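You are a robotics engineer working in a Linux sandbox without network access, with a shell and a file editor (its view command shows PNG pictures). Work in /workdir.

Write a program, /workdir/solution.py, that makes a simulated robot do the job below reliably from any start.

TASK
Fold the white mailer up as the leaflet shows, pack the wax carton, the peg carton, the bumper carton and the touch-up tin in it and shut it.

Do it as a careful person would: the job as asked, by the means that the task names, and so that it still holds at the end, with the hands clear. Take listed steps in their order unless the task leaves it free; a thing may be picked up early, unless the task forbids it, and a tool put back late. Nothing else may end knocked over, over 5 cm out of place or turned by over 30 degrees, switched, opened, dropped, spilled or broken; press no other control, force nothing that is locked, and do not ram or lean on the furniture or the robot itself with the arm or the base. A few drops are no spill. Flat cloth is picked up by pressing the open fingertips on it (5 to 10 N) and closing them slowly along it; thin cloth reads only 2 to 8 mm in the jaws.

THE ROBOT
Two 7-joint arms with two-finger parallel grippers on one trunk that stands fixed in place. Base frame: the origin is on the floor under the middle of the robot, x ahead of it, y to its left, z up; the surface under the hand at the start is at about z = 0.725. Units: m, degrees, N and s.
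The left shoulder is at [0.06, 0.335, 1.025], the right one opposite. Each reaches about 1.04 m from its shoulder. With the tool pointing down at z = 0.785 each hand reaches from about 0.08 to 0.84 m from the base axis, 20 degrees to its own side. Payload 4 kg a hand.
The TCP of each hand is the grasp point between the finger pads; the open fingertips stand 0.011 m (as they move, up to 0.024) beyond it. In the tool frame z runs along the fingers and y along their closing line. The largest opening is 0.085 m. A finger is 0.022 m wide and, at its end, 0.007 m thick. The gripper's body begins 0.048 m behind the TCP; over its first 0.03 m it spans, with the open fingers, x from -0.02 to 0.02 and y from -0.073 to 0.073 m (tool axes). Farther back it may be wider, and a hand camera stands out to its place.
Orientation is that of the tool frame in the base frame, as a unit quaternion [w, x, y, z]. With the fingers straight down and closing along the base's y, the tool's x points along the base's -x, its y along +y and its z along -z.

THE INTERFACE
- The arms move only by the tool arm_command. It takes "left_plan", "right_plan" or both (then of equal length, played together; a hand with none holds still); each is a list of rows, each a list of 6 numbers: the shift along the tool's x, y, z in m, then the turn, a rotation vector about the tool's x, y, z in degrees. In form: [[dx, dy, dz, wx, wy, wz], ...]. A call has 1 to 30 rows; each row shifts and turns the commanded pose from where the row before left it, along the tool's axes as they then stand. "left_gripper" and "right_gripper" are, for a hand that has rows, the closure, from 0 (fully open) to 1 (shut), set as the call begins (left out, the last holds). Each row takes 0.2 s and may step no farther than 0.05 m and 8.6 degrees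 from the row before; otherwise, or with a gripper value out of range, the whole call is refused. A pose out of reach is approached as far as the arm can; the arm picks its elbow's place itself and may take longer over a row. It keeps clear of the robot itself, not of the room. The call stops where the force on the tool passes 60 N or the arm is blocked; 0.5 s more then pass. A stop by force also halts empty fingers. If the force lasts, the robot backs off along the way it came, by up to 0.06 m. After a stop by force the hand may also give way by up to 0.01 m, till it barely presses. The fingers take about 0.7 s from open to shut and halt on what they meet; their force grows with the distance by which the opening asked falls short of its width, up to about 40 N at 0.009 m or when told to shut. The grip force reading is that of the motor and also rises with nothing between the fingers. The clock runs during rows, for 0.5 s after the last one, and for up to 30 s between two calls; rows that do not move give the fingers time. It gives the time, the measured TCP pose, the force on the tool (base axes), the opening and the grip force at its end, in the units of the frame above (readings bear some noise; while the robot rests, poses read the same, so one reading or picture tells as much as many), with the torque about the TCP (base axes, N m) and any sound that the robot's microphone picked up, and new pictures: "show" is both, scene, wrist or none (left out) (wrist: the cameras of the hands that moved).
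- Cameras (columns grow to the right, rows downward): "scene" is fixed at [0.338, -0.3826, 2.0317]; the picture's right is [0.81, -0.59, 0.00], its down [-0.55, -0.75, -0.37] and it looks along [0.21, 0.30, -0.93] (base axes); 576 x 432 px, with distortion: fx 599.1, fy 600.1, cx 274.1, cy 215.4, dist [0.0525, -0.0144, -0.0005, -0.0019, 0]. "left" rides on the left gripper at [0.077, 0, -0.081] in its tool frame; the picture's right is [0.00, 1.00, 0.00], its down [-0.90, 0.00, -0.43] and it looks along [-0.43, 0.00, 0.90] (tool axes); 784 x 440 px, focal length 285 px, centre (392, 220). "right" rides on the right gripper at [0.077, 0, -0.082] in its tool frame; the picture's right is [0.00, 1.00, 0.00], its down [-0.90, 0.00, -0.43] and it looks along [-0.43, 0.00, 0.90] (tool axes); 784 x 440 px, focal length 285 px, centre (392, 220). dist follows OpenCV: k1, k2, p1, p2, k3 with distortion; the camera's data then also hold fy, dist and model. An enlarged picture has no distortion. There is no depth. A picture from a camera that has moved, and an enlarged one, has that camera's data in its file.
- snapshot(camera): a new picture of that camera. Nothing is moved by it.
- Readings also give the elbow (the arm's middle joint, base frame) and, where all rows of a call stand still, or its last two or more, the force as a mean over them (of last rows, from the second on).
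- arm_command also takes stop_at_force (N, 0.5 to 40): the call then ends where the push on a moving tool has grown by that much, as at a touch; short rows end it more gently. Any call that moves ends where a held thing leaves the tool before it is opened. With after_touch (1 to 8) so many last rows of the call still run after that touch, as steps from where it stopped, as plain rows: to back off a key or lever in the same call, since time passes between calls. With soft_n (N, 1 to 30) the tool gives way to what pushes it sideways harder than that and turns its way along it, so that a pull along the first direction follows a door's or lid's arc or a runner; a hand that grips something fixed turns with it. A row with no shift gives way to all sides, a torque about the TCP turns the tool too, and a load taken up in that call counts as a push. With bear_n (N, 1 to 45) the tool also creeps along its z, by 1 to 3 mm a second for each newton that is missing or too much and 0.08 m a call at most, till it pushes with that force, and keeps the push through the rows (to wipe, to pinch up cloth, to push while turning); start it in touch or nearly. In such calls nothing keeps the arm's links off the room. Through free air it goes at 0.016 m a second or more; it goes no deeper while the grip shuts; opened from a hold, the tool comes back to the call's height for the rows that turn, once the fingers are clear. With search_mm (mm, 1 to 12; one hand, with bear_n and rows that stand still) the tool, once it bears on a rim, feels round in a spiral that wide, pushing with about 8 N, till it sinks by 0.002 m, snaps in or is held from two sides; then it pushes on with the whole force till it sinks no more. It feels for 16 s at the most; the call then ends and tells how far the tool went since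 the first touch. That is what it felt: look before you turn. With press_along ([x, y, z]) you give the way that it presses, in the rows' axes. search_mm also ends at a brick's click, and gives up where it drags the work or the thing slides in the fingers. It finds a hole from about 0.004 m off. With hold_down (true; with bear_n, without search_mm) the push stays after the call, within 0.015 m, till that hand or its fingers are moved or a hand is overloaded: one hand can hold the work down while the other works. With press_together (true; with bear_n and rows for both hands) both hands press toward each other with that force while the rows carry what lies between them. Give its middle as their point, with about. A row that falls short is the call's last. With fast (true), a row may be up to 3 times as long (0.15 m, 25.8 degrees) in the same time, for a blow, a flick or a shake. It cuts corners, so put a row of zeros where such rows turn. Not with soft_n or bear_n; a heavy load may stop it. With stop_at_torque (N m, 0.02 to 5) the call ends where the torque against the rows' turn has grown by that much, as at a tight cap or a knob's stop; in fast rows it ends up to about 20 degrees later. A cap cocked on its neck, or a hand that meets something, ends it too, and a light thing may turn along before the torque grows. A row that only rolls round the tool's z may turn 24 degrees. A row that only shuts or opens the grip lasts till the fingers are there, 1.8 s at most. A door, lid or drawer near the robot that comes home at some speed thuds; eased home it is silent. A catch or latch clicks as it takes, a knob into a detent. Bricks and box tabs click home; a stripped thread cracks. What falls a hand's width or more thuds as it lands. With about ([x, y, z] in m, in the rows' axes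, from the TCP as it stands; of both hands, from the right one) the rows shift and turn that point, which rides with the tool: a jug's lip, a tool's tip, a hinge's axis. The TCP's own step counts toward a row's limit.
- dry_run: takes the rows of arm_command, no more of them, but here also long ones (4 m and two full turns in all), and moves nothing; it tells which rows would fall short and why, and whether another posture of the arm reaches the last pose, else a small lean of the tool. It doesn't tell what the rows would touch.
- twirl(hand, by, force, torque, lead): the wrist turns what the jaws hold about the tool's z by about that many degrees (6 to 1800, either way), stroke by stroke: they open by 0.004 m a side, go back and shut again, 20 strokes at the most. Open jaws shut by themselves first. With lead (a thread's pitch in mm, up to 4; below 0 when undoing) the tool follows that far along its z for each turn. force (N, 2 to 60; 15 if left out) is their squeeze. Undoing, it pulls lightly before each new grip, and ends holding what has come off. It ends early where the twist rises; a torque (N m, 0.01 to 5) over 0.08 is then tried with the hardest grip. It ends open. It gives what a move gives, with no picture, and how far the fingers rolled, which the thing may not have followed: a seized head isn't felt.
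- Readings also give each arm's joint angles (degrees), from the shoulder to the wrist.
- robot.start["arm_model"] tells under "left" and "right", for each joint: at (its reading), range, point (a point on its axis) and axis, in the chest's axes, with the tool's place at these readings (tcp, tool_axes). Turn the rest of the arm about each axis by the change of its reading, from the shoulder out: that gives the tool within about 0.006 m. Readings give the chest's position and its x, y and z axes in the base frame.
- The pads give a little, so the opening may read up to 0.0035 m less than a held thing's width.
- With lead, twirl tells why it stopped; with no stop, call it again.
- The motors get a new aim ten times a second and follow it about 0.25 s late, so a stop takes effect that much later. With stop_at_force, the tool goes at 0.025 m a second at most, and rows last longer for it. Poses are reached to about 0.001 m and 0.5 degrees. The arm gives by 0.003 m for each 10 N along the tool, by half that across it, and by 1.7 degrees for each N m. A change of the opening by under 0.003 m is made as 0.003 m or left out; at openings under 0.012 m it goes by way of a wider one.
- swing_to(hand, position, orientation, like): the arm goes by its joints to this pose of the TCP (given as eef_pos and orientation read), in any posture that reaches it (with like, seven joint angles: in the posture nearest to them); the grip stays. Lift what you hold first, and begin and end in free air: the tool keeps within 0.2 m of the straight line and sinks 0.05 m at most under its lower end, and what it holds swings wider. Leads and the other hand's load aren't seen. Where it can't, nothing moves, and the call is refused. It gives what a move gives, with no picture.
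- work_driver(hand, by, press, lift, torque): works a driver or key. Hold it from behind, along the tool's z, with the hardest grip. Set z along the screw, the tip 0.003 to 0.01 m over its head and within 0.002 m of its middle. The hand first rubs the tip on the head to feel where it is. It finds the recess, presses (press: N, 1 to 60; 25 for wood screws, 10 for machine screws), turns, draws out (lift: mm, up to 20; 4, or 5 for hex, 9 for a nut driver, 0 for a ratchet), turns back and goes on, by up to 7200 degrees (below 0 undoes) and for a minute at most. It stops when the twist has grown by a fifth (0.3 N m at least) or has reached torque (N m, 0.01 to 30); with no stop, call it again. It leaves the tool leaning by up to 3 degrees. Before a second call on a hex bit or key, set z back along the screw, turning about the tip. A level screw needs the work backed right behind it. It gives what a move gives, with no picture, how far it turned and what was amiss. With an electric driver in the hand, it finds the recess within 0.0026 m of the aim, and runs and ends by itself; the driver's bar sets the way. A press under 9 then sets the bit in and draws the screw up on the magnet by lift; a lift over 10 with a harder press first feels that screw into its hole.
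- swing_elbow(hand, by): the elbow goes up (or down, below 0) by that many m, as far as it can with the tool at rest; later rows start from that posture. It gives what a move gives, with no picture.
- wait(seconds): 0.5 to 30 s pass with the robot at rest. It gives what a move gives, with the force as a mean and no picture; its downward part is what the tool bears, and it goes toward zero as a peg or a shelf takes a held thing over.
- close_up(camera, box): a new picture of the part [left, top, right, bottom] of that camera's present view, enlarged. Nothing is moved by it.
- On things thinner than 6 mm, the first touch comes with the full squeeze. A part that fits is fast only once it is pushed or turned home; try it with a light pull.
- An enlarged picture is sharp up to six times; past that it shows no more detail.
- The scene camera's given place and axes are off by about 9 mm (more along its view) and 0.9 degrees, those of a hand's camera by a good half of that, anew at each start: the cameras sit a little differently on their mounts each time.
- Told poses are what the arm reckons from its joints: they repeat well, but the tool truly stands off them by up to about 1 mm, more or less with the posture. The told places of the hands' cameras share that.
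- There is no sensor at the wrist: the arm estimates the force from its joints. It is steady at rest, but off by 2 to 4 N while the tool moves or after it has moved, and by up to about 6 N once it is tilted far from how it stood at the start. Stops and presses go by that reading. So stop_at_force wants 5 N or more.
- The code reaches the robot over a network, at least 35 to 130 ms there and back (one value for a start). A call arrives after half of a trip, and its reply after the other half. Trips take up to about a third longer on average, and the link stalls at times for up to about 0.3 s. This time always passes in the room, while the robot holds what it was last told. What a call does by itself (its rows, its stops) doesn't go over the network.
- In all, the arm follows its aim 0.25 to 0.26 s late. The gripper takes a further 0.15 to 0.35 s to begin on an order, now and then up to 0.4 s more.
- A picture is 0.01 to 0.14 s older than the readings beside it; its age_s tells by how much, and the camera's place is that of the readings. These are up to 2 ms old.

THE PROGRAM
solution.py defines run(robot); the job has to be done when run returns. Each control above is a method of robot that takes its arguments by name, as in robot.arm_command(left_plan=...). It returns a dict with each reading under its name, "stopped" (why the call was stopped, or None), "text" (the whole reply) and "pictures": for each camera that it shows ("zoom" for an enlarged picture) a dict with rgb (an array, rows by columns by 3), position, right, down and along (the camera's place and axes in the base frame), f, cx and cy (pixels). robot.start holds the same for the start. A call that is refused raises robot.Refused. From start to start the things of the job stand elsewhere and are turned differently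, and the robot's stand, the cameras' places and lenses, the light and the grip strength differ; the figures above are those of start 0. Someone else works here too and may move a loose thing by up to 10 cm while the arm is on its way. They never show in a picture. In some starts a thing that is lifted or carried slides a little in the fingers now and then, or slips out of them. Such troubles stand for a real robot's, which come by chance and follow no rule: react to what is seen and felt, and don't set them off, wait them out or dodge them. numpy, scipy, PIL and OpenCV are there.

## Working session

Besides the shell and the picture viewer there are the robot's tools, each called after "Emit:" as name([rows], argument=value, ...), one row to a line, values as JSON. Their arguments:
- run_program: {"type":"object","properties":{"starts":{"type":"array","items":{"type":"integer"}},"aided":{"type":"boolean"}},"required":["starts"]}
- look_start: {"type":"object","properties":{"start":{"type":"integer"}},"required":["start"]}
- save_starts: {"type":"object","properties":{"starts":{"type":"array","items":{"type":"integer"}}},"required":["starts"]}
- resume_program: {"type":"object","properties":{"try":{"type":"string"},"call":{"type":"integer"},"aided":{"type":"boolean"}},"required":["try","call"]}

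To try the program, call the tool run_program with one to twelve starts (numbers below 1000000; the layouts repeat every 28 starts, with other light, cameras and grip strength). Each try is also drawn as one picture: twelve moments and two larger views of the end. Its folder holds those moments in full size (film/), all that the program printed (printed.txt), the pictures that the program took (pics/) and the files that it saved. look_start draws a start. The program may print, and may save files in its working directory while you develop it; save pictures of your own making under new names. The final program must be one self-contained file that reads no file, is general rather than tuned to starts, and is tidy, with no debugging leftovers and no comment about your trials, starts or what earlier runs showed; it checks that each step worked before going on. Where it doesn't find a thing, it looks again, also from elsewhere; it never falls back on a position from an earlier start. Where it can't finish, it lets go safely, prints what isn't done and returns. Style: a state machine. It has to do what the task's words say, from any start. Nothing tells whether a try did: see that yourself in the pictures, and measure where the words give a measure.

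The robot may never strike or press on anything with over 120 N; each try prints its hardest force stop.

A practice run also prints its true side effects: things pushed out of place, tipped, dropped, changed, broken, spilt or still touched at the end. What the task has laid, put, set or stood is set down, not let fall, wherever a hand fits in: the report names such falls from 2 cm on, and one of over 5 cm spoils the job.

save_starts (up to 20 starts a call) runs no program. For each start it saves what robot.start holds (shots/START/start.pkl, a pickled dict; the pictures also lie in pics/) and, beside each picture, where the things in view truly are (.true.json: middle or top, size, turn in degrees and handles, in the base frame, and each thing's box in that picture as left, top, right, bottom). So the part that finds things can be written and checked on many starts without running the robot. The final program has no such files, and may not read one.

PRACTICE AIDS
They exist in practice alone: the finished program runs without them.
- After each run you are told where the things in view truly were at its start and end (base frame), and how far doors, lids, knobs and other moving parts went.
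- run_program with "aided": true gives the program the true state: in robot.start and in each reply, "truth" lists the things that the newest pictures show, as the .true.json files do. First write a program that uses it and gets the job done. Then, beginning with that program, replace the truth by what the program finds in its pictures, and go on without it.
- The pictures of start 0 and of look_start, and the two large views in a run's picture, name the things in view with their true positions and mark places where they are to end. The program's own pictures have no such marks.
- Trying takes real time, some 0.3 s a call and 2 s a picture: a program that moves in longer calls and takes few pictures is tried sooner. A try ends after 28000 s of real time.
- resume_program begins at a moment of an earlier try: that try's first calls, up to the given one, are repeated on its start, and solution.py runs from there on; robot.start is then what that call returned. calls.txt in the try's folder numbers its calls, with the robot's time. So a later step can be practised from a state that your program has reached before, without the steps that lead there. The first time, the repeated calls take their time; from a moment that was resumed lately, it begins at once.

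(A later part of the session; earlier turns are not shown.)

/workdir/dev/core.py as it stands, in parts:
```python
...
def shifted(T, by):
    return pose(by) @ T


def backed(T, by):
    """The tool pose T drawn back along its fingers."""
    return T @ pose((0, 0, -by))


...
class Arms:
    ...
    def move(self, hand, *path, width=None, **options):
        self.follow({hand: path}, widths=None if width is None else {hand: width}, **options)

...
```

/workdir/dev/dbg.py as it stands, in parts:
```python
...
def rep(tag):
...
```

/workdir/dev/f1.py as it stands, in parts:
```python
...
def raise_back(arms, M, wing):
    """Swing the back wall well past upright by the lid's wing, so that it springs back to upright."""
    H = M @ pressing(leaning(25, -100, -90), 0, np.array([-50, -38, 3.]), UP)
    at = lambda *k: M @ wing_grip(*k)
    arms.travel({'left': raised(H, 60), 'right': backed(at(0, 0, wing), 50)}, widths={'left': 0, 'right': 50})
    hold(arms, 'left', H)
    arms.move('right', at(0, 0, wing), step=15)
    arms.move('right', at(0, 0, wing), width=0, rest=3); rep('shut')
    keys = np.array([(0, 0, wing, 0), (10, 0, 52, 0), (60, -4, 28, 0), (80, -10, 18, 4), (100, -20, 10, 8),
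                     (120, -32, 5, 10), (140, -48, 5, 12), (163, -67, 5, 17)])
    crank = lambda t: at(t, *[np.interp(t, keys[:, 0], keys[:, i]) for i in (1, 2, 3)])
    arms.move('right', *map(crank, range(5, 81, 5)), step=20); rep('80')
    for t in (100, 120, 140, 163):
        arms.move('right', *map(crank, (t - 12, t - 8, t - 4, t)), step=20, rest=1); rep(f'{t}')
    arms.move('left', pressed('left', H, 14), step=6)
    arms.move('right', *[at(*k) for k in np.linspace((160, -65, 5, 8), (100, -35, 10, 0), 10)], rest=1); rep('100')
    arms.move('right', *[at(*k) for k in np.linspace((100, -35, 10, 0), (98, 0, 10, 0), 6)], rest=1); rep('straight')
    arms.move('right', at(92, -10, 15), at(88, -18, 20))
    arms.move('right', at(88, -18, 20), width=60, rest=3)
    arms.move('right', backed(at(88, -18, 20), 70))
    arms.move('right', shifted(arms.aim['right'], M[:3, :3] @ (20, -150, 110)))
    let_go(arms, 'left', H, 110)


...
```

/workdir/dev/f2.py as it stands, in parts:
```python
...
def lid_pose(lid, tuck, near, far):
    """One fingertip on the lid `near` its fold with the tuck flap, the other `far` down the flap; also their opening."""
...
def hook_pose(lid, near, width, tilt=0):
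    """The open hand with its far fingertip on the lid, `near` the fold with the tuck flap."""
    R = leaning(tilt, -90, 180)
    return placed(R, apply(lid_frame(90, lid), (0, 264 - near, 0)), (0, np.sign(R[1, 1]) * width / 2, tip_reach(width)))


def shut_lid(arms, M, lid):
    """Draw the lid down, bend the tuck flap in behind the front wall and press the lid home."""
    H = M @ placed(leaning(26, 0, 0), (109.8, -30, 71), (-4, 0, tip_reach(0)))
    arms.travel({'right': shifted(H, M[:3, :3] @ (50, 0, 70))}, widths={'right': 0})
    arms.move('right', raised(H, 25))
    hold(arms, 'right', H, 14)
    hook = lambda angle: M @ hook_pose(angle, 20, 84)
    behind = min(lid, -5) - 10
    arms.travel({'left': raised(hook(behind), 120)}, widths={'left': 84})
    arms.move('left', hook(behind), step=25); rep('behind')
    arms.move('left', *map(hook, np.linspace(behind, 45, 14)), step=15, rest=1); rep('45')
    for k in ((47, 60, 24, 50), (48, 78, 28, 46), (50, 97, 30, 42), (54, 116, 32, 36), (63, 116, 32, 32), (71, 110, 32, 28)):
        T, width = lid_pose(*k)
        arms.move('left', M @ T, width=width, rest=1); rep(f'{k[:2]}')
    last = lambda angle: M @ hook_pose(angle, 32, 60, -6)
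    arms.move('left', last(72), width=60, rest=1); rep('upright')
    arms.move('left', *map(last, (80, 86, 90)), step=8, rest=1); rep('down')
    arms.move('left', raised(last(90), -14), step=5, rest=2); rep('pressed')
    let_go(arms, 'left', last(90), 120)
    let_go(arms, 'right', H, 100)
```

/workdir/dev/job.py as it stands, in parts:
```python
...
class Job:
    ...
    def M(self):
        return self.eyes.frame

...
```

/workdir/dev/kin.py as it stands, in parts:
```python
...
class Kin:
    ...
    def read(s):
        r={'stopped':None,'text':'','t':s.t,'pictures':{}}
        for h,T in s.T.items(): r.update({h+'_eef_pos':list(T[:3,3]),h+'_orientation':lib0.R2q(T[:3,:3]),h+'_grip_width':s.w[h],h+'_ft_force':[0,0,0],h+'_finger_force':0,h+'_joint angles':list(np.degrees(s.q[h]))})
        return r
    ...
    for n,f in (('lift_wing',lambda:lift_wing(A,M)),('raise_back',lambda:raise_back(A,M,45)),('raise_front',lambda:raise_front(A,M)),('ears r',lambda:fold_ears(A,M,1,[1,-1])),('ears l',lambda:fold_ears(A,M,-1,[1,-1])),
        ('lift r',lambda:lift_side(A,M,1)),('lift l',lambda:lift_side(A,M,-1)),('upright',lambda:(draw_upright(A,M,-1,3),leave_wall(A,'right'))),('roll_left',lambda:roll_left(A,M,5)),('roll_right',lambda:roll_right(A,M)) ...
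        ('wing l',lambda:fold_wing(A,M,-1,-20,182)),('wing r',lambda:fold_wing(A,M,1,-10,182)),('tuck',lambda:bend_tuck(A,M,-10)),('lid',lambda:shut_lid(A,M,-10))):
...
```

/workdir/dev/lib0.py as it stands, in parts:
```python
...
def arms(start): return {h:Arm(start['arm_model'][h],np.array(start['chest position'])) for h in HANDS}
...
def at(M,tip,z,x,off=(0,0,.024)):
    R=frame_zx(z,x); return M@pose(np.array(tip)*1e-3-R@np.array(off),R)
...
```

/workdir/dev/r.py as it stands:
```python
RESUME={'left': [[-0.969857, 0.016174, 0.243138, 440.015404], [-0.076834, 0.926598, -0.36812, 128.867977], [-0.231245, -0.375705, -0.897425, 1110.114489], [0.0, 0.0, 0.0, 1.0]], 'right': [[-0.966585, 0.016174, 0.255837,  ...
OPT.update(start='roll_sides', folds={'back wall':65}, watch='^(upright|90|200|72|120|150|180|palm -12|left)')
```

```bash
cd /workdir/runs; cut -c1-190 036_start15/log.txt | tail -24; cut -c1-190 037_start15/log.txt | tail -24; grep -n "" 046_start33/trace.txt | tail -26 | cut -c1-120; tail -32 046_start33/calls.txt | tr '\n' ';'; ls 046_start33/pics | tail -24 | tr '\n' ' '
```

```text
551 90 | 517 -80 0 -96 0 RLW=90 ROW=90 RFE=90  | lag l[0, 1, -8] Fl[0, 1, 10]
554 peak | 517 -80 0 -96 0 RLW=172  | lag l[0, 0, -8] r[1, 1, -2] Fl[0, 3, 10]
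557 rest | 517 -80 0 -96 0 RLW=91  | lag l[1, 1, -8] r[1, 1, -2] Fl[0, 2, 10]
564 wall 9.6 | 517 -80 0 -96 0 RIW=87  | lag l[1, 1, -8] r[-1, 2, -7] Fl[1, 3, 9] Fr[5, -3, 15]
568 tuck | 520 -79 0 -96 0 TF=114 RBE=90 L=-40 lid=48 bw=88  | lag l[2, 2, -4] r[1, -1, -7] Fr[3, 2, 14]
574 let go | 519 -76 1 -96 0 TF=59 L=-13 lid=78  | lag l[2, 2, -1] r[2, -1, -7] Fr[2, 3, 6]
580 left | 518 -76 0 -96 0 RWT=92  | lag l[1, 2, 0] r[1, 2, -3]
580 M | 518 -76 0 -96 0   | lag l[1, 2, 0] r[1, 2, -3]
591 held | 518 -76 0 -96 0   | lag l[1, 2, 0] r[2, -2, -12] Fr[0, 3, 21]
599 behind | 518 -76 0 -96 0 TF=78 L=-20 lid=71  | lag l[0, 2, 0] r[2, -2, -12] Fr[1, 3, 21]
602 30 | 518 -76 0 -96 0 TF=59 L=29 lid=120  | lag l[1, 2, -1] r[2, -2, -12] Fr[1, 3, 20]
604 45 | 518 -76 0 -96 0 L=43 lid=135  | lag l[1, 2, -1] r[2, -2, -12] Fr[1, 3, 20]
605 (47, 60) w67 | 518 -76 0 -96 0 TF=65 L=39 lid=131  | lag l[1, -2, -4] r[2, -2, -12] Fl[0, 5, 8] Fr[1, 3, 20]
606 (48, 78) w60 | 518 -76 0 -96 0 TF=80 L=38 lid=129  | lag l[1, -2, -8] r[2, -2, -12] Fl[-2, 3, 11] Fr[1, 3, 20]
608 (50, 97) w51 | 518 -76 0 -96 0 TF=92 L=39  | lag l[1, -1, -9] r[2, -2, -12] Fl[-3, -1, 13] Fr[1, 4, 20]
610 (54, 116) w39 | 518 -76 0 -96 0 TF=99 L=42 lid=132  | lag l[1, 0, -9] r[2, -2, -12] Fl[-5, -3, 15] Fr[1, 4, 20]
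612 (63, 116) w36 | 518 -76 0 -96 0 TF=111 L=61 lid=152  | lag l[0, 2, -1] r[2, -2, -12] Fr[1, 3, 20]
613 (71, 110) w37 | 518 -76 0 -96 0 TF=104 L=69 lid=160  | lag l[0, 3, -1] r[1, -2, -12] Fr[2, 3, 20]
615 upright | 518 -76 0 -96 0 TF=103 L=71 lid=162  | lag l[1, 2, -1] r[1, -2, -12] Fr[2, 3, 20]
616 down | 518 -76 0 -96 0 TF=91 L=89 lid=-180  | lag l[1, 3, -1] r[1, -2, -12] Fr[2, 3, 20]
618 pressed | 518 -76 0 -96 0 TF=89 L=91 lid=-178  | lag l[1, -3, -7] r[1, -2, -12] Fl[-1, 7, 13] Fr[2, 3, 20]
620 off | 518 -76 0 -96 0   | lag l[1, 2, 0] r[1, -2, -12] Fr[2, 3, 20]
622 end | 518 -76 0 -96 0 LLW=89  | lag l[1, 3, 0] r[1, 2, -3]
622 later | 518 -76 0 -96 0   | lag l[1, 3, 0] r[1, 2, -3]
653 on | 518 -76 0 -96 0 L=91 TF=89 FW=89 BW=91 RLW=90 LLW=89 RWT=92 LWT=91 RIW=87 LIW=88 lid=-178  | lag l[0, 3, -3] r[1, 1, -2] Fl[0, 0, 7]
657 moved | 601 -6 0 -66 0 RFE=90 fw=89  | lag l[-1, 2, -3] r[1, 1, -2]
658 off | 601 -6 0 -66 0   | lag l[0, 3, -1] r[1, 1, -2]
198:252 824.5 arm_c l[-56,85,-121,103,56,76,41] r[-66,65,-100,106,32,54,62] left joints allow a turn about the tool's z 
199:255 828.8 arm_c l[-29,60,-128,98,64,95,92] r[-41,45,-115,99,49,76,103] left joints allow a turn about the tool's z o
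200:258 835.7 arm_c r[-23,30,-39,109,-10,39,-65] right joints allow a turn about the tool's z of: [140.0, -310.0]
201:259 837.1 arm_c r[-18,32,-30,109,-16,39,-88] right joints allow a turn about the tool's z of: [110.0, -340.0]
202:260 838.2 arm_c r[-9,38,-28,110,-16,30,-92] right joints allow a turn about the tool's z of: [120.0, -340.0]
203:261 839.1 arm_c r[-9,40,-28,110,-17,26,-90] right joints allow a turn about the tool's z of: [120.0, -340.0]
204:262 840.7 arm_c r[-11,41,-29,112,-17,24,-88] right joints allow a turn about the tool's z of: [120.0, -340.0]
205:263 847.3 arm_c l[11,48,-56,52,38,92,-101] left joints allow a turn about the tool's z of: [290.0, -80.0]
206:264 848.9 arm_c l[19,52,-47,38,35,98,-134] left joints allow a turn about the tool's z of: [320.0, -50.0]
207:265 850.5 arm_c l[15,56,-45,56,37,80,-139] left joints allow a turn about the tool's z of: [320.0, -40.0]
208:266 854.1 arm_c l[13,46,-48,84,36,66,-154] left joints allow a turn about the tool's z of: [350.0, -90.0]
209:267 855.5 arm_c l[13,47,-48,81,35,68,-152] left joints allow a turn about the tool's z of: [350.0, -90.0]
210:268 857.2 arm_c l[15,42,-44,91,43,57,-161] left joints allow a turn about the tool's z of: [350.0, -100.0]
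211:269 858.9 arm_c l[25,36,-32,101,50,44,-173] left joints allow a turn about the tool's z of: [360.0, -100.0]
212:270 860.2 arm_c l[50,31,0,109,47,28,-177] left joints allow a turn about the tool's z of: [360.0, -100.0]
213:271 861.4 arm_c l[70,34,24,115,43,16,-178] left joints allow a turn about the tool's z of: [360.0, -100.0]
214:272 862.9 arm_c l[74,36,30,116,38,12,-176] left joints allow a turn about the tool's z of: [360.0, -100.0]
215:273 864.7 arm_c l[31,43,-12,83,6,60,-129] left joints allow a turn about the tool's z of: [350.0, -90.0]
216:274 866.6 arm_c l[31,45,-12,85,6,56,-129] left joints allow a turn about the tool's z of: [350.0, -90.0]
217:275 868.1 arm_c l[31,45,-11,86,6,54,-130] left joints allow a turn about the tool's z of: [350.0, -90.0]
218:276 870.1 arm_c l[30,40,-13,80,5,66,-130] left joints allow a turn about the tool's z of: [350.0, -90.0] stopped in 
219:277 871.1 arm_c r[-11,41,-30,112,-17,24,-88] right joints allow a turn about the tool's z of: [120.0, -340.0]
220:278 872.4 arm_c l[30,37,-12,76,4,73,-129] left joints allow a turn about the tool's z of: [350.0, -90.0]
221:279 874.2 arm_c r[-9,29,-27,105,-18,42,-94] right joints allow a turn about the tool's z of: [100.0, -350.0]
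222:281 880.7 arm_c l[-65,58,-91,102,18,53,76] r[-66,63,-97,105,28,54,65] left joints allow a turn about the tool's z of
223:284 884.2 arm_c l[-45,40,-109,98,41,70,113] r[-43,43,-113,99,47,73,105] left joints allow a turn about the tool's z 
493 829.0 s snapshot;494 829.1 s snapshot;495 835.7 s arm_command;496 837.1 s arm_command;497 838.2 s arm_command;498 839.1 s arm_command;499 840.7 s arm_command;500 847.3 s arm_command;501 848.9 s arm_command;502 850.5 s arm_command;503 854.1 s arm_command;504 855.5 s arm_command;505 857.2 s arm_command;506 858.9 s arm_command;507 860.2 s arm_command;508 861.4 s arm_command;509 862.9 s arm_command;510 864.7 s arm_command;511 864.8 s snapshot;512 866.6 s arm_command;513 868.1 s arm_command;514 870.1 s arm_command;515 871.1 s arm_command;516 872.4 s arm_command;517 874.2 s arm_command;518 874.3 s snapshot;519 880.7 s arm_command;520 880.8 s snapshot;521 880.9 s snapshot;522 884.2 s arm_command;523 884.3 s snapshot;524 884.4 s snapshot;529_scene.json 529_scene.png 530_scene.json 530_scene.png 532_left.json 532_left.png 533_right.json 533_right.png 535_left.json 535_left.png 536_right.json 536_right.png 554_scene.json 554_scene.png 561_scene.json 561_scene.png 563_left.json 563_left.png 564_right.json 564_right.png 566_left.json 566_left.png 567_right.json 567_right.png 
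```

View /workdir/runs/046_start33/film.png

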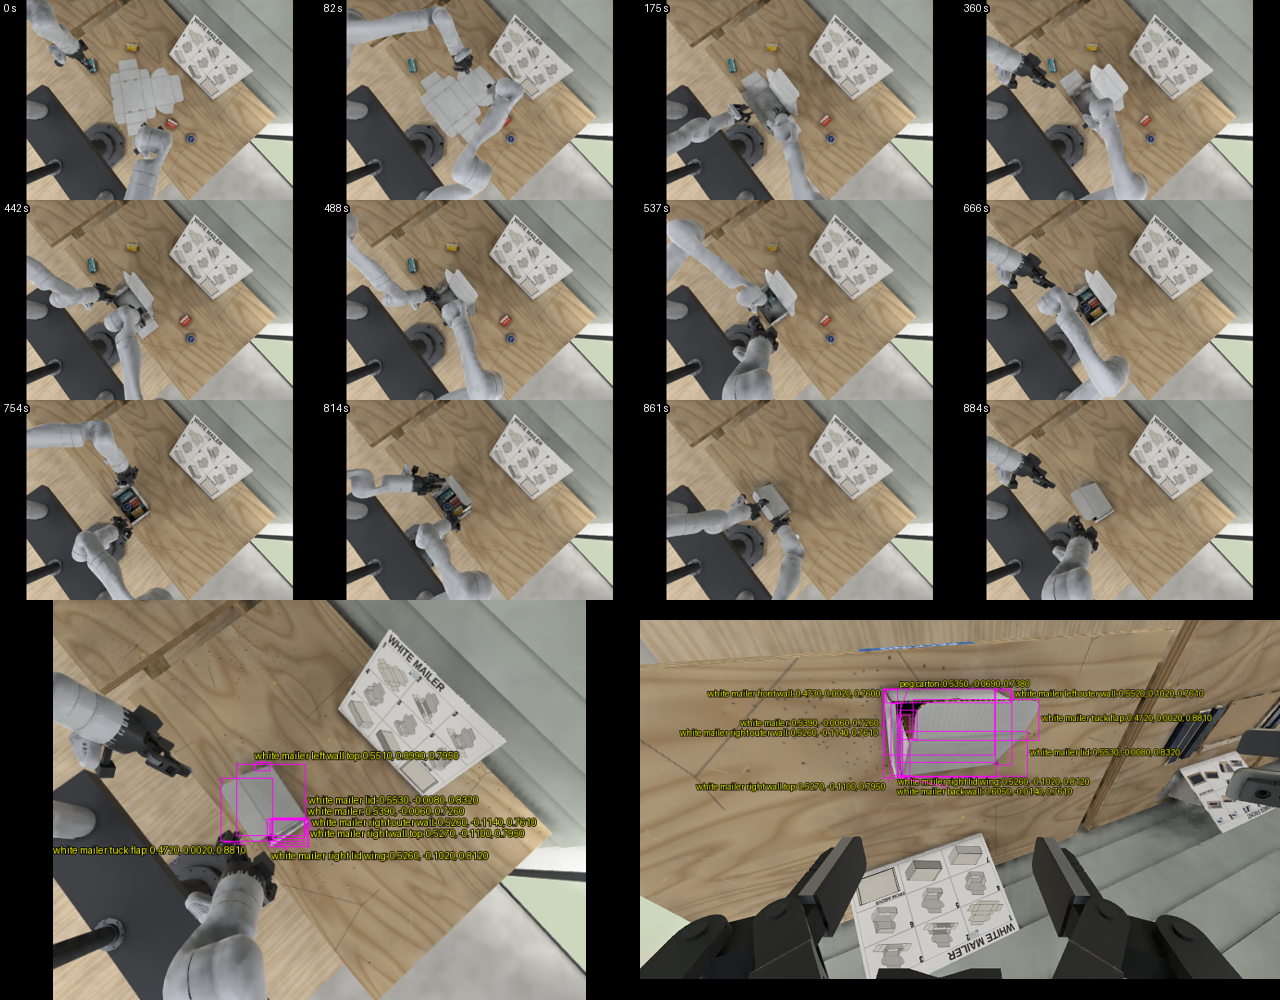

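```bash
cd /workdir/dev; python3 - <<'E'
s=open('f2.py').read()
a=s.index("    for k in ((47, 60, 24, 50)"); b=s.index("    last = lambda angle")
s=s[:a]+'''    arms.move('left', M @ hook_pose(45, 26, 84, -26), rest=1)
    arms.move('left', M @ hook_pose(45, 28, 52, -26), width=52, rest=2); rep('over')
    for k in ((46, 60), (48, 78), (50, 97), (54, 116), (63, 116), (71, 110)):
        T, width = lid_pose(*k, 28, 30)
        arms.move('left', M @ T, width=width, rest=1); rep(f'{k[:2]} {width:.0f}')
'''+s[b:]
open('f2.py','w').write(s)
s=open('f1.py').read()
a=s.index("    arms.move('right', *[at(*k) for k in np.linspace((100, -35, 10, 0)"); b=s.index("    arms.move('right', shifted(arms.aim['right'], M[:3, :3] @ (20, -150, 110)))")
s=s[:a]+'''    arms.move('right', *[at(*k) for k in np.linspace((100, -35, 10, 0), (98, 0, -20, 0), 6)], rest=1); rep('straight')
    arms.move('right', at(92, -10, -5), at(86, -17, 5))
    arms.move('right', at(86, -17, 5), width=60, rest=3)
    arms.move('right', backed(at(86, -17, 5), 70))
'''+s[b:]
open('f1.py','w').write(s)
E
echo "OPT.update(watch='^(45|over|\\\\(|down$|straight|peak|163)')" > r.py; cat r.py; sed -i 's/roll_left(A,M,5)/roll_left(A,M,25)/; s/draw_upright(A,M,-1,3)/draw_upright(A,M,-1,10,3)/' kin.py; python3 kin.py 503 0 -91; ./mk.sh core.py dbg.py r.py model.py f1.py f2.py p1.py aided.py job.py
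```

```text
OPT.update(watch='^(45|over|\\(|down$|straight|peak|163)')
lift_wing                20s | l d 471- 664 q6<  74 |q7|< 146 | r d 467- 703 q6<  81 |q7|< 151 gap 90
raise_back               30s | l d 363- 471 q6<  53 |q7|< 146 | r d 408- 719 q6<  90 |q7|< 177 gap 162
raise_front              30s | l d 311- 471 q6<  53 |q7|< 165 | r d 445- 470 q6<  52 |q7|< 161 gap 53
ears r                   26s | l d 444- 471 q6<  53 |q7|< 146 | r d 308- 595 q6<  60 |q7|< 180 gap 169
ears l                   26s | l d 322- 610 q6<  63 |q7|< 179 | r d 431- 467 q6<  52 |q7|< 142 gap 185
lift r                   21s | l d 471- 529 q6<  53 |q7|< 146 | r d 422- 494 q6<  61 |q7|< 145 gap 54
lift l                   21s | l d 409- 493 q6<  63 |q7|< 147 | r d 467- 526 q6<  52 |q7|< 142 gap 55
upright                   8s | l d 471- 471 q6<  53 |q7|< 146 | r d 466- 567 q6<  71 |q7|< 142 gap 127
roll_left                37s | l d 362- 523 q6<  63 |q7|< 179 | r d 454- 637 q6<  84 |q7|< 147 gap 70
roll_right               36s | l d 351- 471 q6<  53 |q7|< 146 | r d 363- 521 q6<  61 |q7|< 180 gap 96
wing l                   35s | l d 348- 562 q6<  64 |q7|< 180 | r d 467- 700 q6<  96 |q7|< 142 gap 90
wing r                   34s | l d 471- 694 q6<  95 |q7|< 146 | r d 346- 548 q6<  61 |q7|< 180 gap 90
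tuck                     28s | l d 335- 667 q6<  86 |q7|< 177 | r d 356- 467 q6<  52 |q7|< 142 gap 118
lid                      38s | l d 386- 684 q6<  97 |q7|< 178 | r d 414- 467 q6<  52 |q7|< 142 gap 56
551.9999999999951
built
```

Emit:
run_program(starts=[34,36,48,55], aided=true)

```text
start 34: the program ran to its end; ended at 931 s after 557 calls; force stops 0; side effects: none; picture: runs/047_start34/film.png
truly, at the start (base frame, m): white mailer middle [0.586, -0.049, 0.726], turned -118.0 degrees; wax carton middle [0.549, 0.254, 0.733], turned 9.0 degrees; white mailer inside top [0.59, -0.05, 0.728], turned -118.0 degrees; peg carton middle [0.828, 0.137, 0.735], turned 161.0 degrees; bumper carton middle [0.584, -0.353, 0.734], turned -154.0 degrees; touch-up tin middle [0.678, -0.388, 0.737], turned -162.0 degrees; white mailer left front ear middle [0.562, 0.117, 0.726], turned to -0.0 degrees (shut 90.0, open 0.0); white mailer right inner wall middle [0.485, -0.24, 0.726], turned to 0.0 degrees (shut 90.0, open 0.0); white mailer right wall top middle [0.503, -0.208, 0.726], turned to 0.0 degrees (shut 90.0, open 0.0); white mailer right back ear middle [0.611, -0.214, 0.726], turned to 0.0 degrees (shut 90.0, open 0.0); white mailer left outer wall middle [0.653, 0.077, 0.726], turned to 0.0 degrees (shut 90.0, open 0.0); white mailer left wall top middle [0.67, 0.111, 0.726], turned to 0.0 degrees (shut 90.0, open 0.0); white mailer front wall middle [0.498, -0.002, 0.726], turned to 0.0 degrees (shut 90.0, open 0.0); white mailer right outer wall middle [0.52, -0.175, 0.726], turned to 0.0 degrees (shut 90.0, open 0.0); white mailer left inner wall middle [0.687, 0.143, 0.726], turned to 0.0 degrees (shut 90.0, open 0.0); white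 mailer right lid wing middle [0.707, -0.251, 0.726], turned to 0.0 degrees (shut 90.0, open 0.0)
truly, at the end (base frame, m): white mailer right wall top middle [0.511, -0.107, 0.795], turned to 80.0 degrees (shut 90.0, open 0.0); white mailer left wall top middle [0.522, 0.103, 0.794], turned to 90.5 degrees (shut 90.0, open 0.0); white mailer lid middle [0.517, -0.002, 0.792], turned to 90.9 degrees (shut 90.0, open 0.0); white mailer right lid wing middle [0.512, -0.098, 0.767], turned to 91.0 degrees (shut 90.0, open 0.0); white mailer left lid wing middle [0.522, 0.095, 0.767], turned to 90.8 degrees (shut 90.0, open 0.0); white mailer right inner wall middle [0.512, -0.103, 0.762], turned to 99.3 degrees (shut 90.0, open 0.0); white mailer right outer wall middle [0.511, -0.11, 0.761], turned to 89.7 degrees (shut 90.0, open 0.0); white mailer left outer wall middle [0.522, 0.106, 0.761], turned to 89.6 degrees (shut 90.0, open 0.0); white mailer left inner wall middle [0.522, 0.099, 0.761], turned to 88.8 degrees (shut 90.0, open 0.0); white mailer front wall middle [0.45, 0.001, 0.76], turned to 89.2 degrees (shut 90.0, open 0.0); white mailer tuck flap middle [0.453, 0.001, 0.759], turned to 88.7 degrees (shut 90.0, open 0.0); white mailer back wall middle [0.582, -0.005, 0.761], turned to 91.1 degrees (shut 90.0, open 0.0)
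truly, parts that move: white mailer left front ear turns from 90 (shut) to 0 (open) degrees: -0 at the start, -77 to 157 on the way, 89.6 at the end; white mailer right inner wall turns from 90 (shut) to 0 (open) degrees: 0 at the start, 0 to 109.7 on the way, 99.3 at the end; white mailer right wall top turns from 90 (shut) to 0 (open) degrees: 0 at the start, -0.1 to 98.8 on the way, 80 at the end; white mailer right back ear turns from 90 (shut) to 0 (open) degrees: 0 at the start, -78.8 to 158 on the way, 89.6 at the end; white mailer left outer wall turns from 90 (shut) to 0 (open) degrees: 0 at the start, -0.4 to 90.3 on the way, 89.6 at the end; white mailer left wall top turns from 90 (shut) to 0 (open) degrees: 0 at the start, -0.1 to 93.8 on the way, 90.5 at the end; white mailer front wall turns from 90 (shut) to 0 (open) degrees: 0 at the start, 0 to 161 on the way, 89.2 at the end; white mailer right outer wall turns from 90 (shut) to 0 (open) degrees: 0 at the start, -0.2 to 90.4 on the way, 89.7 at the end

start 36: the program ran to its end; ended at 941 s after 554 calls; force stops 0; side effects: none; picture: runs/047_start36/film.png
truly, at the start (base frame, m): white mailer middle [0.689, -0.015, 0.726], turned 62.0 degrees; wax carton middle [0.659, 0.276, 0.733], turned -22.0 degrees; white mailer inside top [0.685, -0.013, 0.728], turned 62.0 degrees; peg carton middle [0.65, 0.373, 0.735], turned 176.0 degrees; bumper carton middle [0.72, -0.368, 0.734], turned 156.0 degrees; touch-up tin middle [0.622, -0.356, 0.737], turned -162.0 degrees; white mailer right lid wing middle [0.568, 0.187, 0.726], turned to 0.0 degrees (shut 90.0, open 0.0); white mailer left inner wall middle [0.588, -0.207, 0.726], turned to 0.0 degrees (shut 90.0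, open 0.0); white mailer tuck flap middle [0.428, 0.122, 0.726], turned to -0.0 degrees (shut 90.0, open 0.0); white mailer left wall top middle [0.605, -0.174, 0.726], turned to 0.0 degrees (shut 90.0, open 0.0); white mailer left back ear middle [0.538, -0.088, 0.726], turned to 0.0 degrees (shut 90.0, open 0.0); white mailer left outer wall middle [0.622, -0.141, 0.726], turned to 0.0 degrees (shut 90.0, open 0.0); white mailer lid middle [0.512, 0.078, 0.726], turned to 0.0 degrees (shut 90.0, open 0.0); white mailer right back ear middle [0.664, 0.151, 0.726], turned to 0.0 degrees (shut 90.0, open 0.0); white mailer left lid wing middle [0.454, -0.03, 0.726], turned to 0.0 degrees (shut 90.0, open 0.0); white mailer left front ear middle [0.713, -0.181, 0.726], turned to -0.0 degrees (shut 90.0, open 0.0)
truly, at the end (base frame, m): white mailer middle [0.515, 0.002, 0.726], turned -91.0 degrees; wax carton middle [0.519, 0.068, 0.736], turned 0.0 degrees; white mailer inside top [0.519, 0.002, 0.728], turned -91.0 degrees; peg carton middle [0.517, -0.061, 0.738], turned 179.0 degrees; bumper carton middle [0.542, 0.004, 0.737], turned 179.0 degrees; touch-up tin middle [0.485, 0.004, 0.74], turned -166.0 degrees; white mailer right wall top middle [0.514, -0.103, 0.795], turned to 88.1 degrees (shut 90.0, open 0.0); white mailer right outer wall middle [0.514, -0.106, 0.761], turned to 89.6 degrees (shut 90.0, open 0.0); white mailer right inner wall middle [0.514, -0.099, 0.761], turned to 91.3 degrees (shut 90.0, open 0.0); white mailer right lid wing middle [0.57, -0.095, 0.865], turned to 90.5 degrees (shut 90.0, open 0.0); white mailer tuck flap middle [0.588, 0.002, 0.942], turned to 59.2 degrees (shut 90.0, open 0.0); white mailer front wall middle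 [0.448, 0.003, 0.76], turned to 89.5 degrees (shut 90.0, open 0.0); white mailer lid middle [0.596, 0.002, 0.858], turned to -13.3 degrees (shut 90.0, open 0.0); white mailer back wall middle [0.581, 0.002, 0.761], turned to 90.3 degrees (shut 90.0, open 0.0); white mailer left lid wing middle [0.572, 0.099, 0.865], turned to 90.7 degrees (shut 90.0, open 0.0); white mailer left wall top middle [0.516, 0.108, 0.794], turned to 90.8 degrees (shut 90.0, open 0.0)
truly, parts that move: white mailer right lid wing turns from 90 (shut) to 0 (open) degrees: 0 at the start, -20.9 to 172 on the way, 90.5 at the end; white mailer left inner wall turns from 90 (shut) to 0 (open) degrees: 0 at the start, 0 to 111 on the way, 88.6 at the end; white mailer tuck flap turns from 90 (shut) to 0 (open) degrees: -0 at the start, -0 to 114.5 on the way, 59.2 at the end; white mailer left wall top turns from 90 (shut) to 0 (open) degrees: 0 at the start, -0.1 to 93.9 on the way, 90.8 at the end; white mailer left back ear turns from 90 (shut) to 0 (open) degrees: 0 at the start, -34.2 to 154.4 on the way, 89.6 at the end; white mailer left outer wall turns from 90 (shut) to 0 (open) degrees: 0 at the start, -0.6 to 90.4 on the way, 89.6 at the end; white mailer lid turns from 90 (shut) to 0 (open) degrees: 0 at the start, -61.2 to 0.6 on the way, -13.3 at the end; white mailer right back ear turns from 90 (shut) to 0 (open) degrees: 0 at the start, -71.5 to 157.6 on the way, 89.6 at the end

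start 48: the program ran to its end; ended at 469 s after 253 calls; force stops 0; side effects: none; picture: runs/047_start48/film.png
truly, at the start (base frame, m): white mailer middle [0.564, -0.109, 0.726], turned -72.0 degrees; wax carton middle [0.494, 0.231, 0.733], turned -50.0 degrees; white mailer inside top [0.568, -0.108, 0.728], turned -72.0 degrees; peg carton middle [0.644, 0.168, 0.735], turned -61.0 degrees; bumper carton middle [0.72, -0.381, 0.734], turned 60.0 degrees; touch-up tin middle [0.488, -0.456, 0.737], turned 159.0 degrees; white mailer left inner wall middle [0.499, 0.097, 0.726], turned to 0.0 degrees (shut 90.0, open 0.0); white mailer left wall top middle [0.51, 0.062, 0.726], turned to 0.0 degrees (shut 90.0, open 0.0); white mailer left outer wall middle [0.521, 0.026, 0.726], turned to 0.0 degrees (shut 90.0, open 0.0); white mailer left back ear middle [0.618, 0.049, 0.726], turned to 0.0 degrees (shut 90.0, open 0.0); white mailer right front ear middle [0.51, -0.268, 0.726], turned to -0.0 degrees (shut 90.0, open 0.0); white mailer left front ear middle [0.429, -0.011, 0.726], turned to -0.0 degrees (shut 90.0, open 0.0); white mailer right inner wall middle [0.629, -0.316, 0.726], turned to 0.0 degrees (shut 90.0, open 0.0); white mailer right wall top middle [0.618, -0.281, 0.726], turned to 0.0 degrees (shut 90.0, open 0.0); white mailer left lid wing middle [0.718, 0.068, 0.726], turned to 0.0 degrees (shut 90.0, open 0.0); white mailer right outer wall middle [0.607, -0.245, 0.726], turned to 0.0 degrees (shut 90.0, open 0.0)
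truly, at the end (base frame, m): white mailer middle [0.502, -0.003, 0.726], turned -93.0 degrees; wax carton middle [0.51, 0.371, 0.733], turned -180.0 degrees; white mailer inside top [0.506, -0.003, 0.728], turned -93.0 degrees; peg carton middle [0.72, 0.29, 0.735], turned -180.0 degrees; bumper carton middle [0.72, -0.381, 0.734], turned 60.0 degrees; touch-up tin middle [0.488, -0.456, 0.737], turned 159.0 degrees; white mailer left inner wall middle [0.511, 0.178, 0.806], turned to 1.4 degrees (shut 90.0, open 0.0); white mailer right lid wing middle [0.614, -0.131, 0.849], turned to 6.8 degrees (shut 90.0, open 0.0); white mailer tuck flap middle [0.674, -0.011, 0.927], turned to 0.0 degrees (shut 90.0, open 0.0); white mailer right inner wall middle [0.493, -0.191, 0.8], turned to 1.3 degrees (shut 90.0, open 0.0); white mailer left lid wing middle [0.628, 0.114, 0.848], turned to 0.1 degrees (shut 90.0, open 0.0); white mailer left wall top middle [0.51, 0.154, 0.778], turned to 1.3 degrees (shut 90.0, open 0.0); white mailer right wall top middle [0.495, -0.165, 0.774], turned to 1.3 degrees (shut 90.0, open 0.0); white mailer lid middle [0.622, -0.009, 0.847], turned to -17.1 degrees (shut 90.0, open 0.0); white mailer left front ear middle [0.464, 0.109, 0.764], turned to 80.2 degrees (shut 90.0, open 0.0); white mailer right front ear middle [0.454, -0.109, 0.764], turned to 84.5 degrees (shut 90.0, open 0.0)
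truly, parts that move: white mailer left inner wall turns from 90 (shut) to 0 (open) degrees: 0 at the start, 0 to 8 on the way, 1.4 at the end; white mailer left wall top turns from 90 (shut) to 0 (open) degrees: 0 at the start, -0.1 to 8.8 on the way, 1.3 at the end; white mailer left outer wall turns from 90 (shut) to 0 (open) degrees: 0 at the start, -0.4 to 90 on the way, 46.6 at the end; white mailer left back ear turns from 90 (shut) to 0 (open) degrees: 0 at the start, -39.2 to 157.1 on the way, 81.2 at the end; white mailer right front ear turns from 90 (shut) to 0 (open) degrees: -0 at the start, -76.7 to 158.4 on the way, 84.5 at the end; white mailer left front ear turns from 90 (shut) to 0 (open) degrees: -0 at the start, -76.7 to 154.7 on the way, 80.2 at the end; white mailer right inner wall turns from 90 (shut) to 0 (open) degrees: 0 at the start, 0 to 7.7 on the way, 1.3 at the end; white mailer right wall top turns from 90 (shut) to 0 (open) degrees: 0 at the start, -0.1 to 8.4 on the way, 1.3 at the end
not done: lift the left side

start 55: the program ran to its end; ended at 468 s after 267 calls; force stops 1, the hardest at 60 N; side effects: none; picture: runs/047_start55/film.png
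truly, at the start (base frame, m): white mailer middle [0.582, 0.065, 0.726], turned -116.0 degrees; wax carton middle [0.761, 0.398, 0.733], turned -145.0 degrees; white mailer inside top [0.586, 0.063, 0.728], turned -116.0 degrees; peg carton middle [0.632, 0.474, 0.735], turned 55.0 degrees; bumper carton middle [0.892, -0.173, 0.734], turned 82.0 degrees; touch-up tin middle [0.645, -0.238, 0.737], turned 155.0 degrees; white mailer right inner wall middle [0.488, -0.13, 0.726], turned to 0.0 degrees (shut 90.0, open 0.0); white mailer right wall top middle [0.504, -0.097, 0.726], turned to 0.0 degrees (shut 90.0, open 0.0); white mailer right outer wall middle [0.52, -0.064, 0.726], turned to 0.0 degrees (shut 90.0, open 0.0); white mailer left front ear middle [0.552, 0.229, 0.726], turned to -0.0 degrees (shut 90.0, open 0.0); white mailer right back ear middle [0.613, -0.1, 0.726], turned to 0.0 degrees (shut 90.0, open 0.0); white mailer left inner wall middle [0.676, 0.26, 0.726], turned to 0.0 degrees (shut 90.0, open 0.0); white mailer left wall top middle [0.66, 0.227, 0.726], turned to 0.0 degrees (shut 90.0, open 0.0); white mailer right front ear middle [0.434, -0.014, 0.726], turned to -0.0 degrees (shut 90.0, open 0.0); white mailer left outer wall middle [0.644, 0.193, 0.726], turned to 0.0 degrees (shut 90.0, open 0.0); white mailer right lid wing middle [0.71, -0.133, 0.726], turned to 0.0 degrees (shut 90.0, open 0.0)
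truly, at the end (base frame, m): white mailer middle [0.505, -0.029, 0.726], turned -94.0 degrees; wax carton middle [0.761, 0.398, 0.733], turned -145.0 degrees; white mailer inside top [0.509, -0.029, 0.728], turned -94.0 degrees; peg carton middle [0.632, 0.474, 0.735], turned 55.0 degrees; bumper carton middle [0.75, -0.381, 0.734], turned 0.0 degrees; touch-up tin middle [0.705, -0.29, 0.737], turned -180.0 degrees; white mailer left inner wall middle [0.518, 0.154, 0.804], turned to 1.3 degrees (shut 90.0, open 0.0); white mailer right inner wall middle [0.491, -0.219, 0.797], turned to 1.3 degrees (shut 90.0, open 0.0); white mailer right lid wing middle [0.632, -0.161, 0.839], turned to 6.6 degrees (shut 90.0, open 0.0); white mailer left wall top middle [0.516, 0.129, 0.777], turned to 1.3 degrees (shut 90.0, open 0.0); white mailer right front ear middle [0.455, -0.134, 0.764], turned to 84.4 degrees (shut 90.0, open 0.0); white mailer left lid wing middle [0.652, 0.083, 0.837], turned to 0.0 degrees (shut 90.0, open 0.0); white mailer right wall top middle [0.493, -0.192, 0.772], turned to 1.3 degrees (shut 90.0, open 0.0); white mailer tuck flap middle [0.707, -0.043, 0.907], turned to 0.0 degrees (shut 90.0, open 0.0); white mailer left front ear middle [0.47, 0.083, 0.764], turned to 81.4 degrees (shut 90.0, open 0.0); white mailer lid middle [0.642, -0.039, 0.837], turned to -19.3 degrees (shut 90.0, open 0.0)
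truly, parts that move: white mailer right inner wall turns from 90 (shut) to 0 (open) degrees: 0 at the start, 0 to 8.2 on the way, 1.3 at the end; white mailer right wall top turns from 90 (shut) to 0 (open) degrees: 0 at the start, -0.1 to 9 on the way, 1.3 at the end; white mailer right outer wall turns from 90 (shut) to 0 (open) degrees: 0 at the start, -0.2 to 86.6 on the way, 39.5 at the end; white mailer left front ear turns from 90 (shut) to 0 (open) degrees: -0 at the start, -76 to 156.7 on the way, 81.4 at the end; white mailer right back ear turns from 90 (shut) to 0 (open) degrees: 0 at the start, -76.2 to 157.2 on the way, 81.5 at the end; white mailer left inner wall turns from 90 (shut) to 0 (open) degrees: 0 at the start, 0 to 8 on the way, 1.3 at the end; white mailer left wall top turns from 90 (shut) to 0 (open) degrees: 0 at the start, -0.1 to 8.7 on the way, 1.3 at the end; white mailer right front ear turns from 90 (shut) to 0 (open) degrees: -0 at the start, -76 to 157.9 on the way, 84.4 at the end
not done: lift the left side
```

```bash
cd /workdir/runs; for d in 047_*; do echo "#### $d"; grep -E "LOOK|!!|STOP.*(force|block|reach)|MISS|Error" $d/log.txt | cut -c1-150; done
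```

```text
#### 047_start34
20 LOOK 586.0 -49.0 -118.0 
!! TROUBLE the wax carton is not in the fingers
46 LOOK 586.0 -49.0 -118.0 
106 LOOK 528.0 -7.0 -99.0 
124 LOOK 511.0 -2.0 -93.0 
142 LOOK 506.0 -1.0 -92.0 
173 LOOK 506.0 -1.0 -92.0 RLW=43
223 LOOK 506.0 0.0 -92.0 BW=82 RLW=6 L=-16 FW=1
268 LOOK 508.0 -1.0 -93.0 LFE=-38 RFE=-38 FW=87
310 LOOK 508.0 -1.0 -93.0 RFE=84 FW=82
355 LOOK 508.0 -1.0 -93.0 LFE=81 BW=82
386 LOOK 508.0 -1.0 -93.0 ROW=40 BW=75 RWT=1 RIW=1
419 LOOK 507.0 -1.0 -93.0 LWT=1 LIW=1 LOW=40
442 LOOK 507.0 -1.0 -93.0 LFE=83 L=-18 FW=88
514 LOOK 506.0 -3.0 -93.0 RBE=87 LFE=90 LWT=93 LIW=87 LOW=90 L=-20 LBE=90
578 LOOK 506.0 -4.0 -93.0 RBE=90 ROW=90 LIW=88 RWT=69 RIW=110 RFE=90
613 LOOK 506.0 -1.0 -93.0 
MISS left [2.3 0.2]
651 LOOK 506.0 -3.0 -93.0 
685 LOOK 506.0 -3.0 -93.0 
717 LOOK 506.0 -3.0 -93.0 
772 LOOK 511.0 -4.0 -93.0 LIW=89 RIW=108 L=-13 LLW=91 TF=1
828 LOOK 517.0 -3.0 -93.0 RLW=91 L=-13
873 LOOK 517.0 -2.0 -93.0 RWT=80 RIW=99 FW=89 TF=59
930 LOOK 517.0 -2.0 -93.0 L=91 TF=89
#### 047_start36
19 LOOK 689.0 -15.0 62.0 
59 LOOK 642.0 -62.0 28.0 
80 LOOK 587.0 -81.0 -5.0 
102 LOOK 537.0 -70.0 -42.0 
124 LOOK 511.0 -44.0 -63.0 
147 LOOK 505.0 -6.0 -87.0 
164 LOOK 504.0 -1.0 -91.0 
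196 LOOK 504.0 -1.0 -90.0 RLW=42
244 LOOK 503.0 -1.0 -91.0 RLW=6 L=-15 BW=82 FW=1
290 LOOK 506.0 0.0 -92.0 LFE=-38 RFE=-38 FW=86
330 LOOK 506.0 0.0 -92.0 RFE=80 FW=81
376 LOOK 506.0 0.0 -92.0 LFE=84 BW=82
406 LOOK 506.0 0.0 -92.0 BW=72 ROW=40 RIW=1 RWT=1 FW=80
438 LOOK 505.0 0.0 -92.0 LWT=1 LIW=1
470 LOOK 505.0 0.0 -92.0 LOW=42
490 LOOK 506.0 0.0 -91.0 LOW=42 L=-16 RFE=82 FW=87
560 LOOK 506.0 -1.0 -91.0 LWT=93 LOW=90 LIW=86 RBE=87 LBE=90 LFE=90 L=-18 ROW=36
626 LOOK 506.0 -2.0 -91.0 LWT=92 LIW=87 RBE=90 ROW=90 RIW=92 RWT=88 RFE=90 FW=89
662 LOOK 506.0 1.0 -91.0 
697 LOOK 506.0 -1.0 -91.0 
731 LOOK 506.0 -1.0 -91.0 
764 LOOK 506.0 -1.0 -91.0 
817 LOOK 510.0 -2.0 -91.0 LWT=91 LIW=88 L=-13 TF=1 LLW=91
872 LOOK 515.0 0.0 -91.0 RLW=91 L=-12 TF=1
917 LOOK 515.0 2.0 -90.0 TF=59
STOP out of reach, approached as far as the arm can: row 26 (row 26: joint 6, 7 at it
!! TROUBLE out of reach, approached as far as the arm can: row 26 (row 26: joint 6, 7 at its end (1 is at the shoulder); short by 0.007 m and 8.0 degr
STOP out of reach, approached as far as the arm can: row 2 (row 2: joint 6, 7 at its 
#### 047_start48
34 LOOK 564.0 -109.0 -72.0 
103 LOOK 509.0 -14.0 -89.0 
122 LOOK 504.0 -3.0 -91.0 
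153 LOOK 504.0 -3.0 -91.0 RLW=42
202 LOOK 503.0 -3.0 -91.0 BW=82 L=-16 RLW=7
245 LOOK 504.0 -3.0 -93.0 FW=86 RFE=-38 LFE=-38
287 LOOK 504.0 -2.0 -93.0 FW=82 RFE=84
334 LOOK 504.0 -2.0 -93.0 BW=82 LFE=80
368 LOOK 503.0 -2.0 -93.0 ROW=42 BW=74 RWT=1 RIW=1
402 LOOK 503.0 -3.0 -93.0 LIW=1 FW=80 LWT=1
435 LOOK 503.0 -3.0 -93.0 
468 LOOK 502.0 -3.0 -93.0 L=-17
#### 047_start55
34 LOOK 582.0 65.0 -116.0 
93 LOOK 514.0 11.0 -94.0 
111 LOOK 505.0 2.0 -92.0 
142 LOOK 505.0 2.0 -92.0 RLW=43
189 LOOK 505.0 3.0 -91.0 RLW=7 L=-17 BW=82
234 LOOK 508.0 4.0 -94.0 LFE=-38 FW=86 RFE=-38
276 LOOK 508.0 4.0 -93.0 FW=80 RFE=84
STOP stopped in row 21 (right hand): the force on the tool passed its limit at 60 N (
!! TROUBLE stopped in row 21 (right hand): the force on the tool passed its limit at 60 N (the readings are from after the stop); the commanded pose i
308 LOOK 507.0 -28.0 -94.0 LBE=68 L=-19
338 LOOK 507.0 -28.0 -94.0 LFE=81
371 LOOK 507.0 -28.0 -94.0 RIW=1 RWT=1 ROW=40 BW=71
403 LOOK 506.0 -28.0 -94.0 LWT=1 LIW=1 BW=67
435 LOOK 506.0 -29.0 -94.0 
468 LOOK 505.0 -29.0 -94.0 
```

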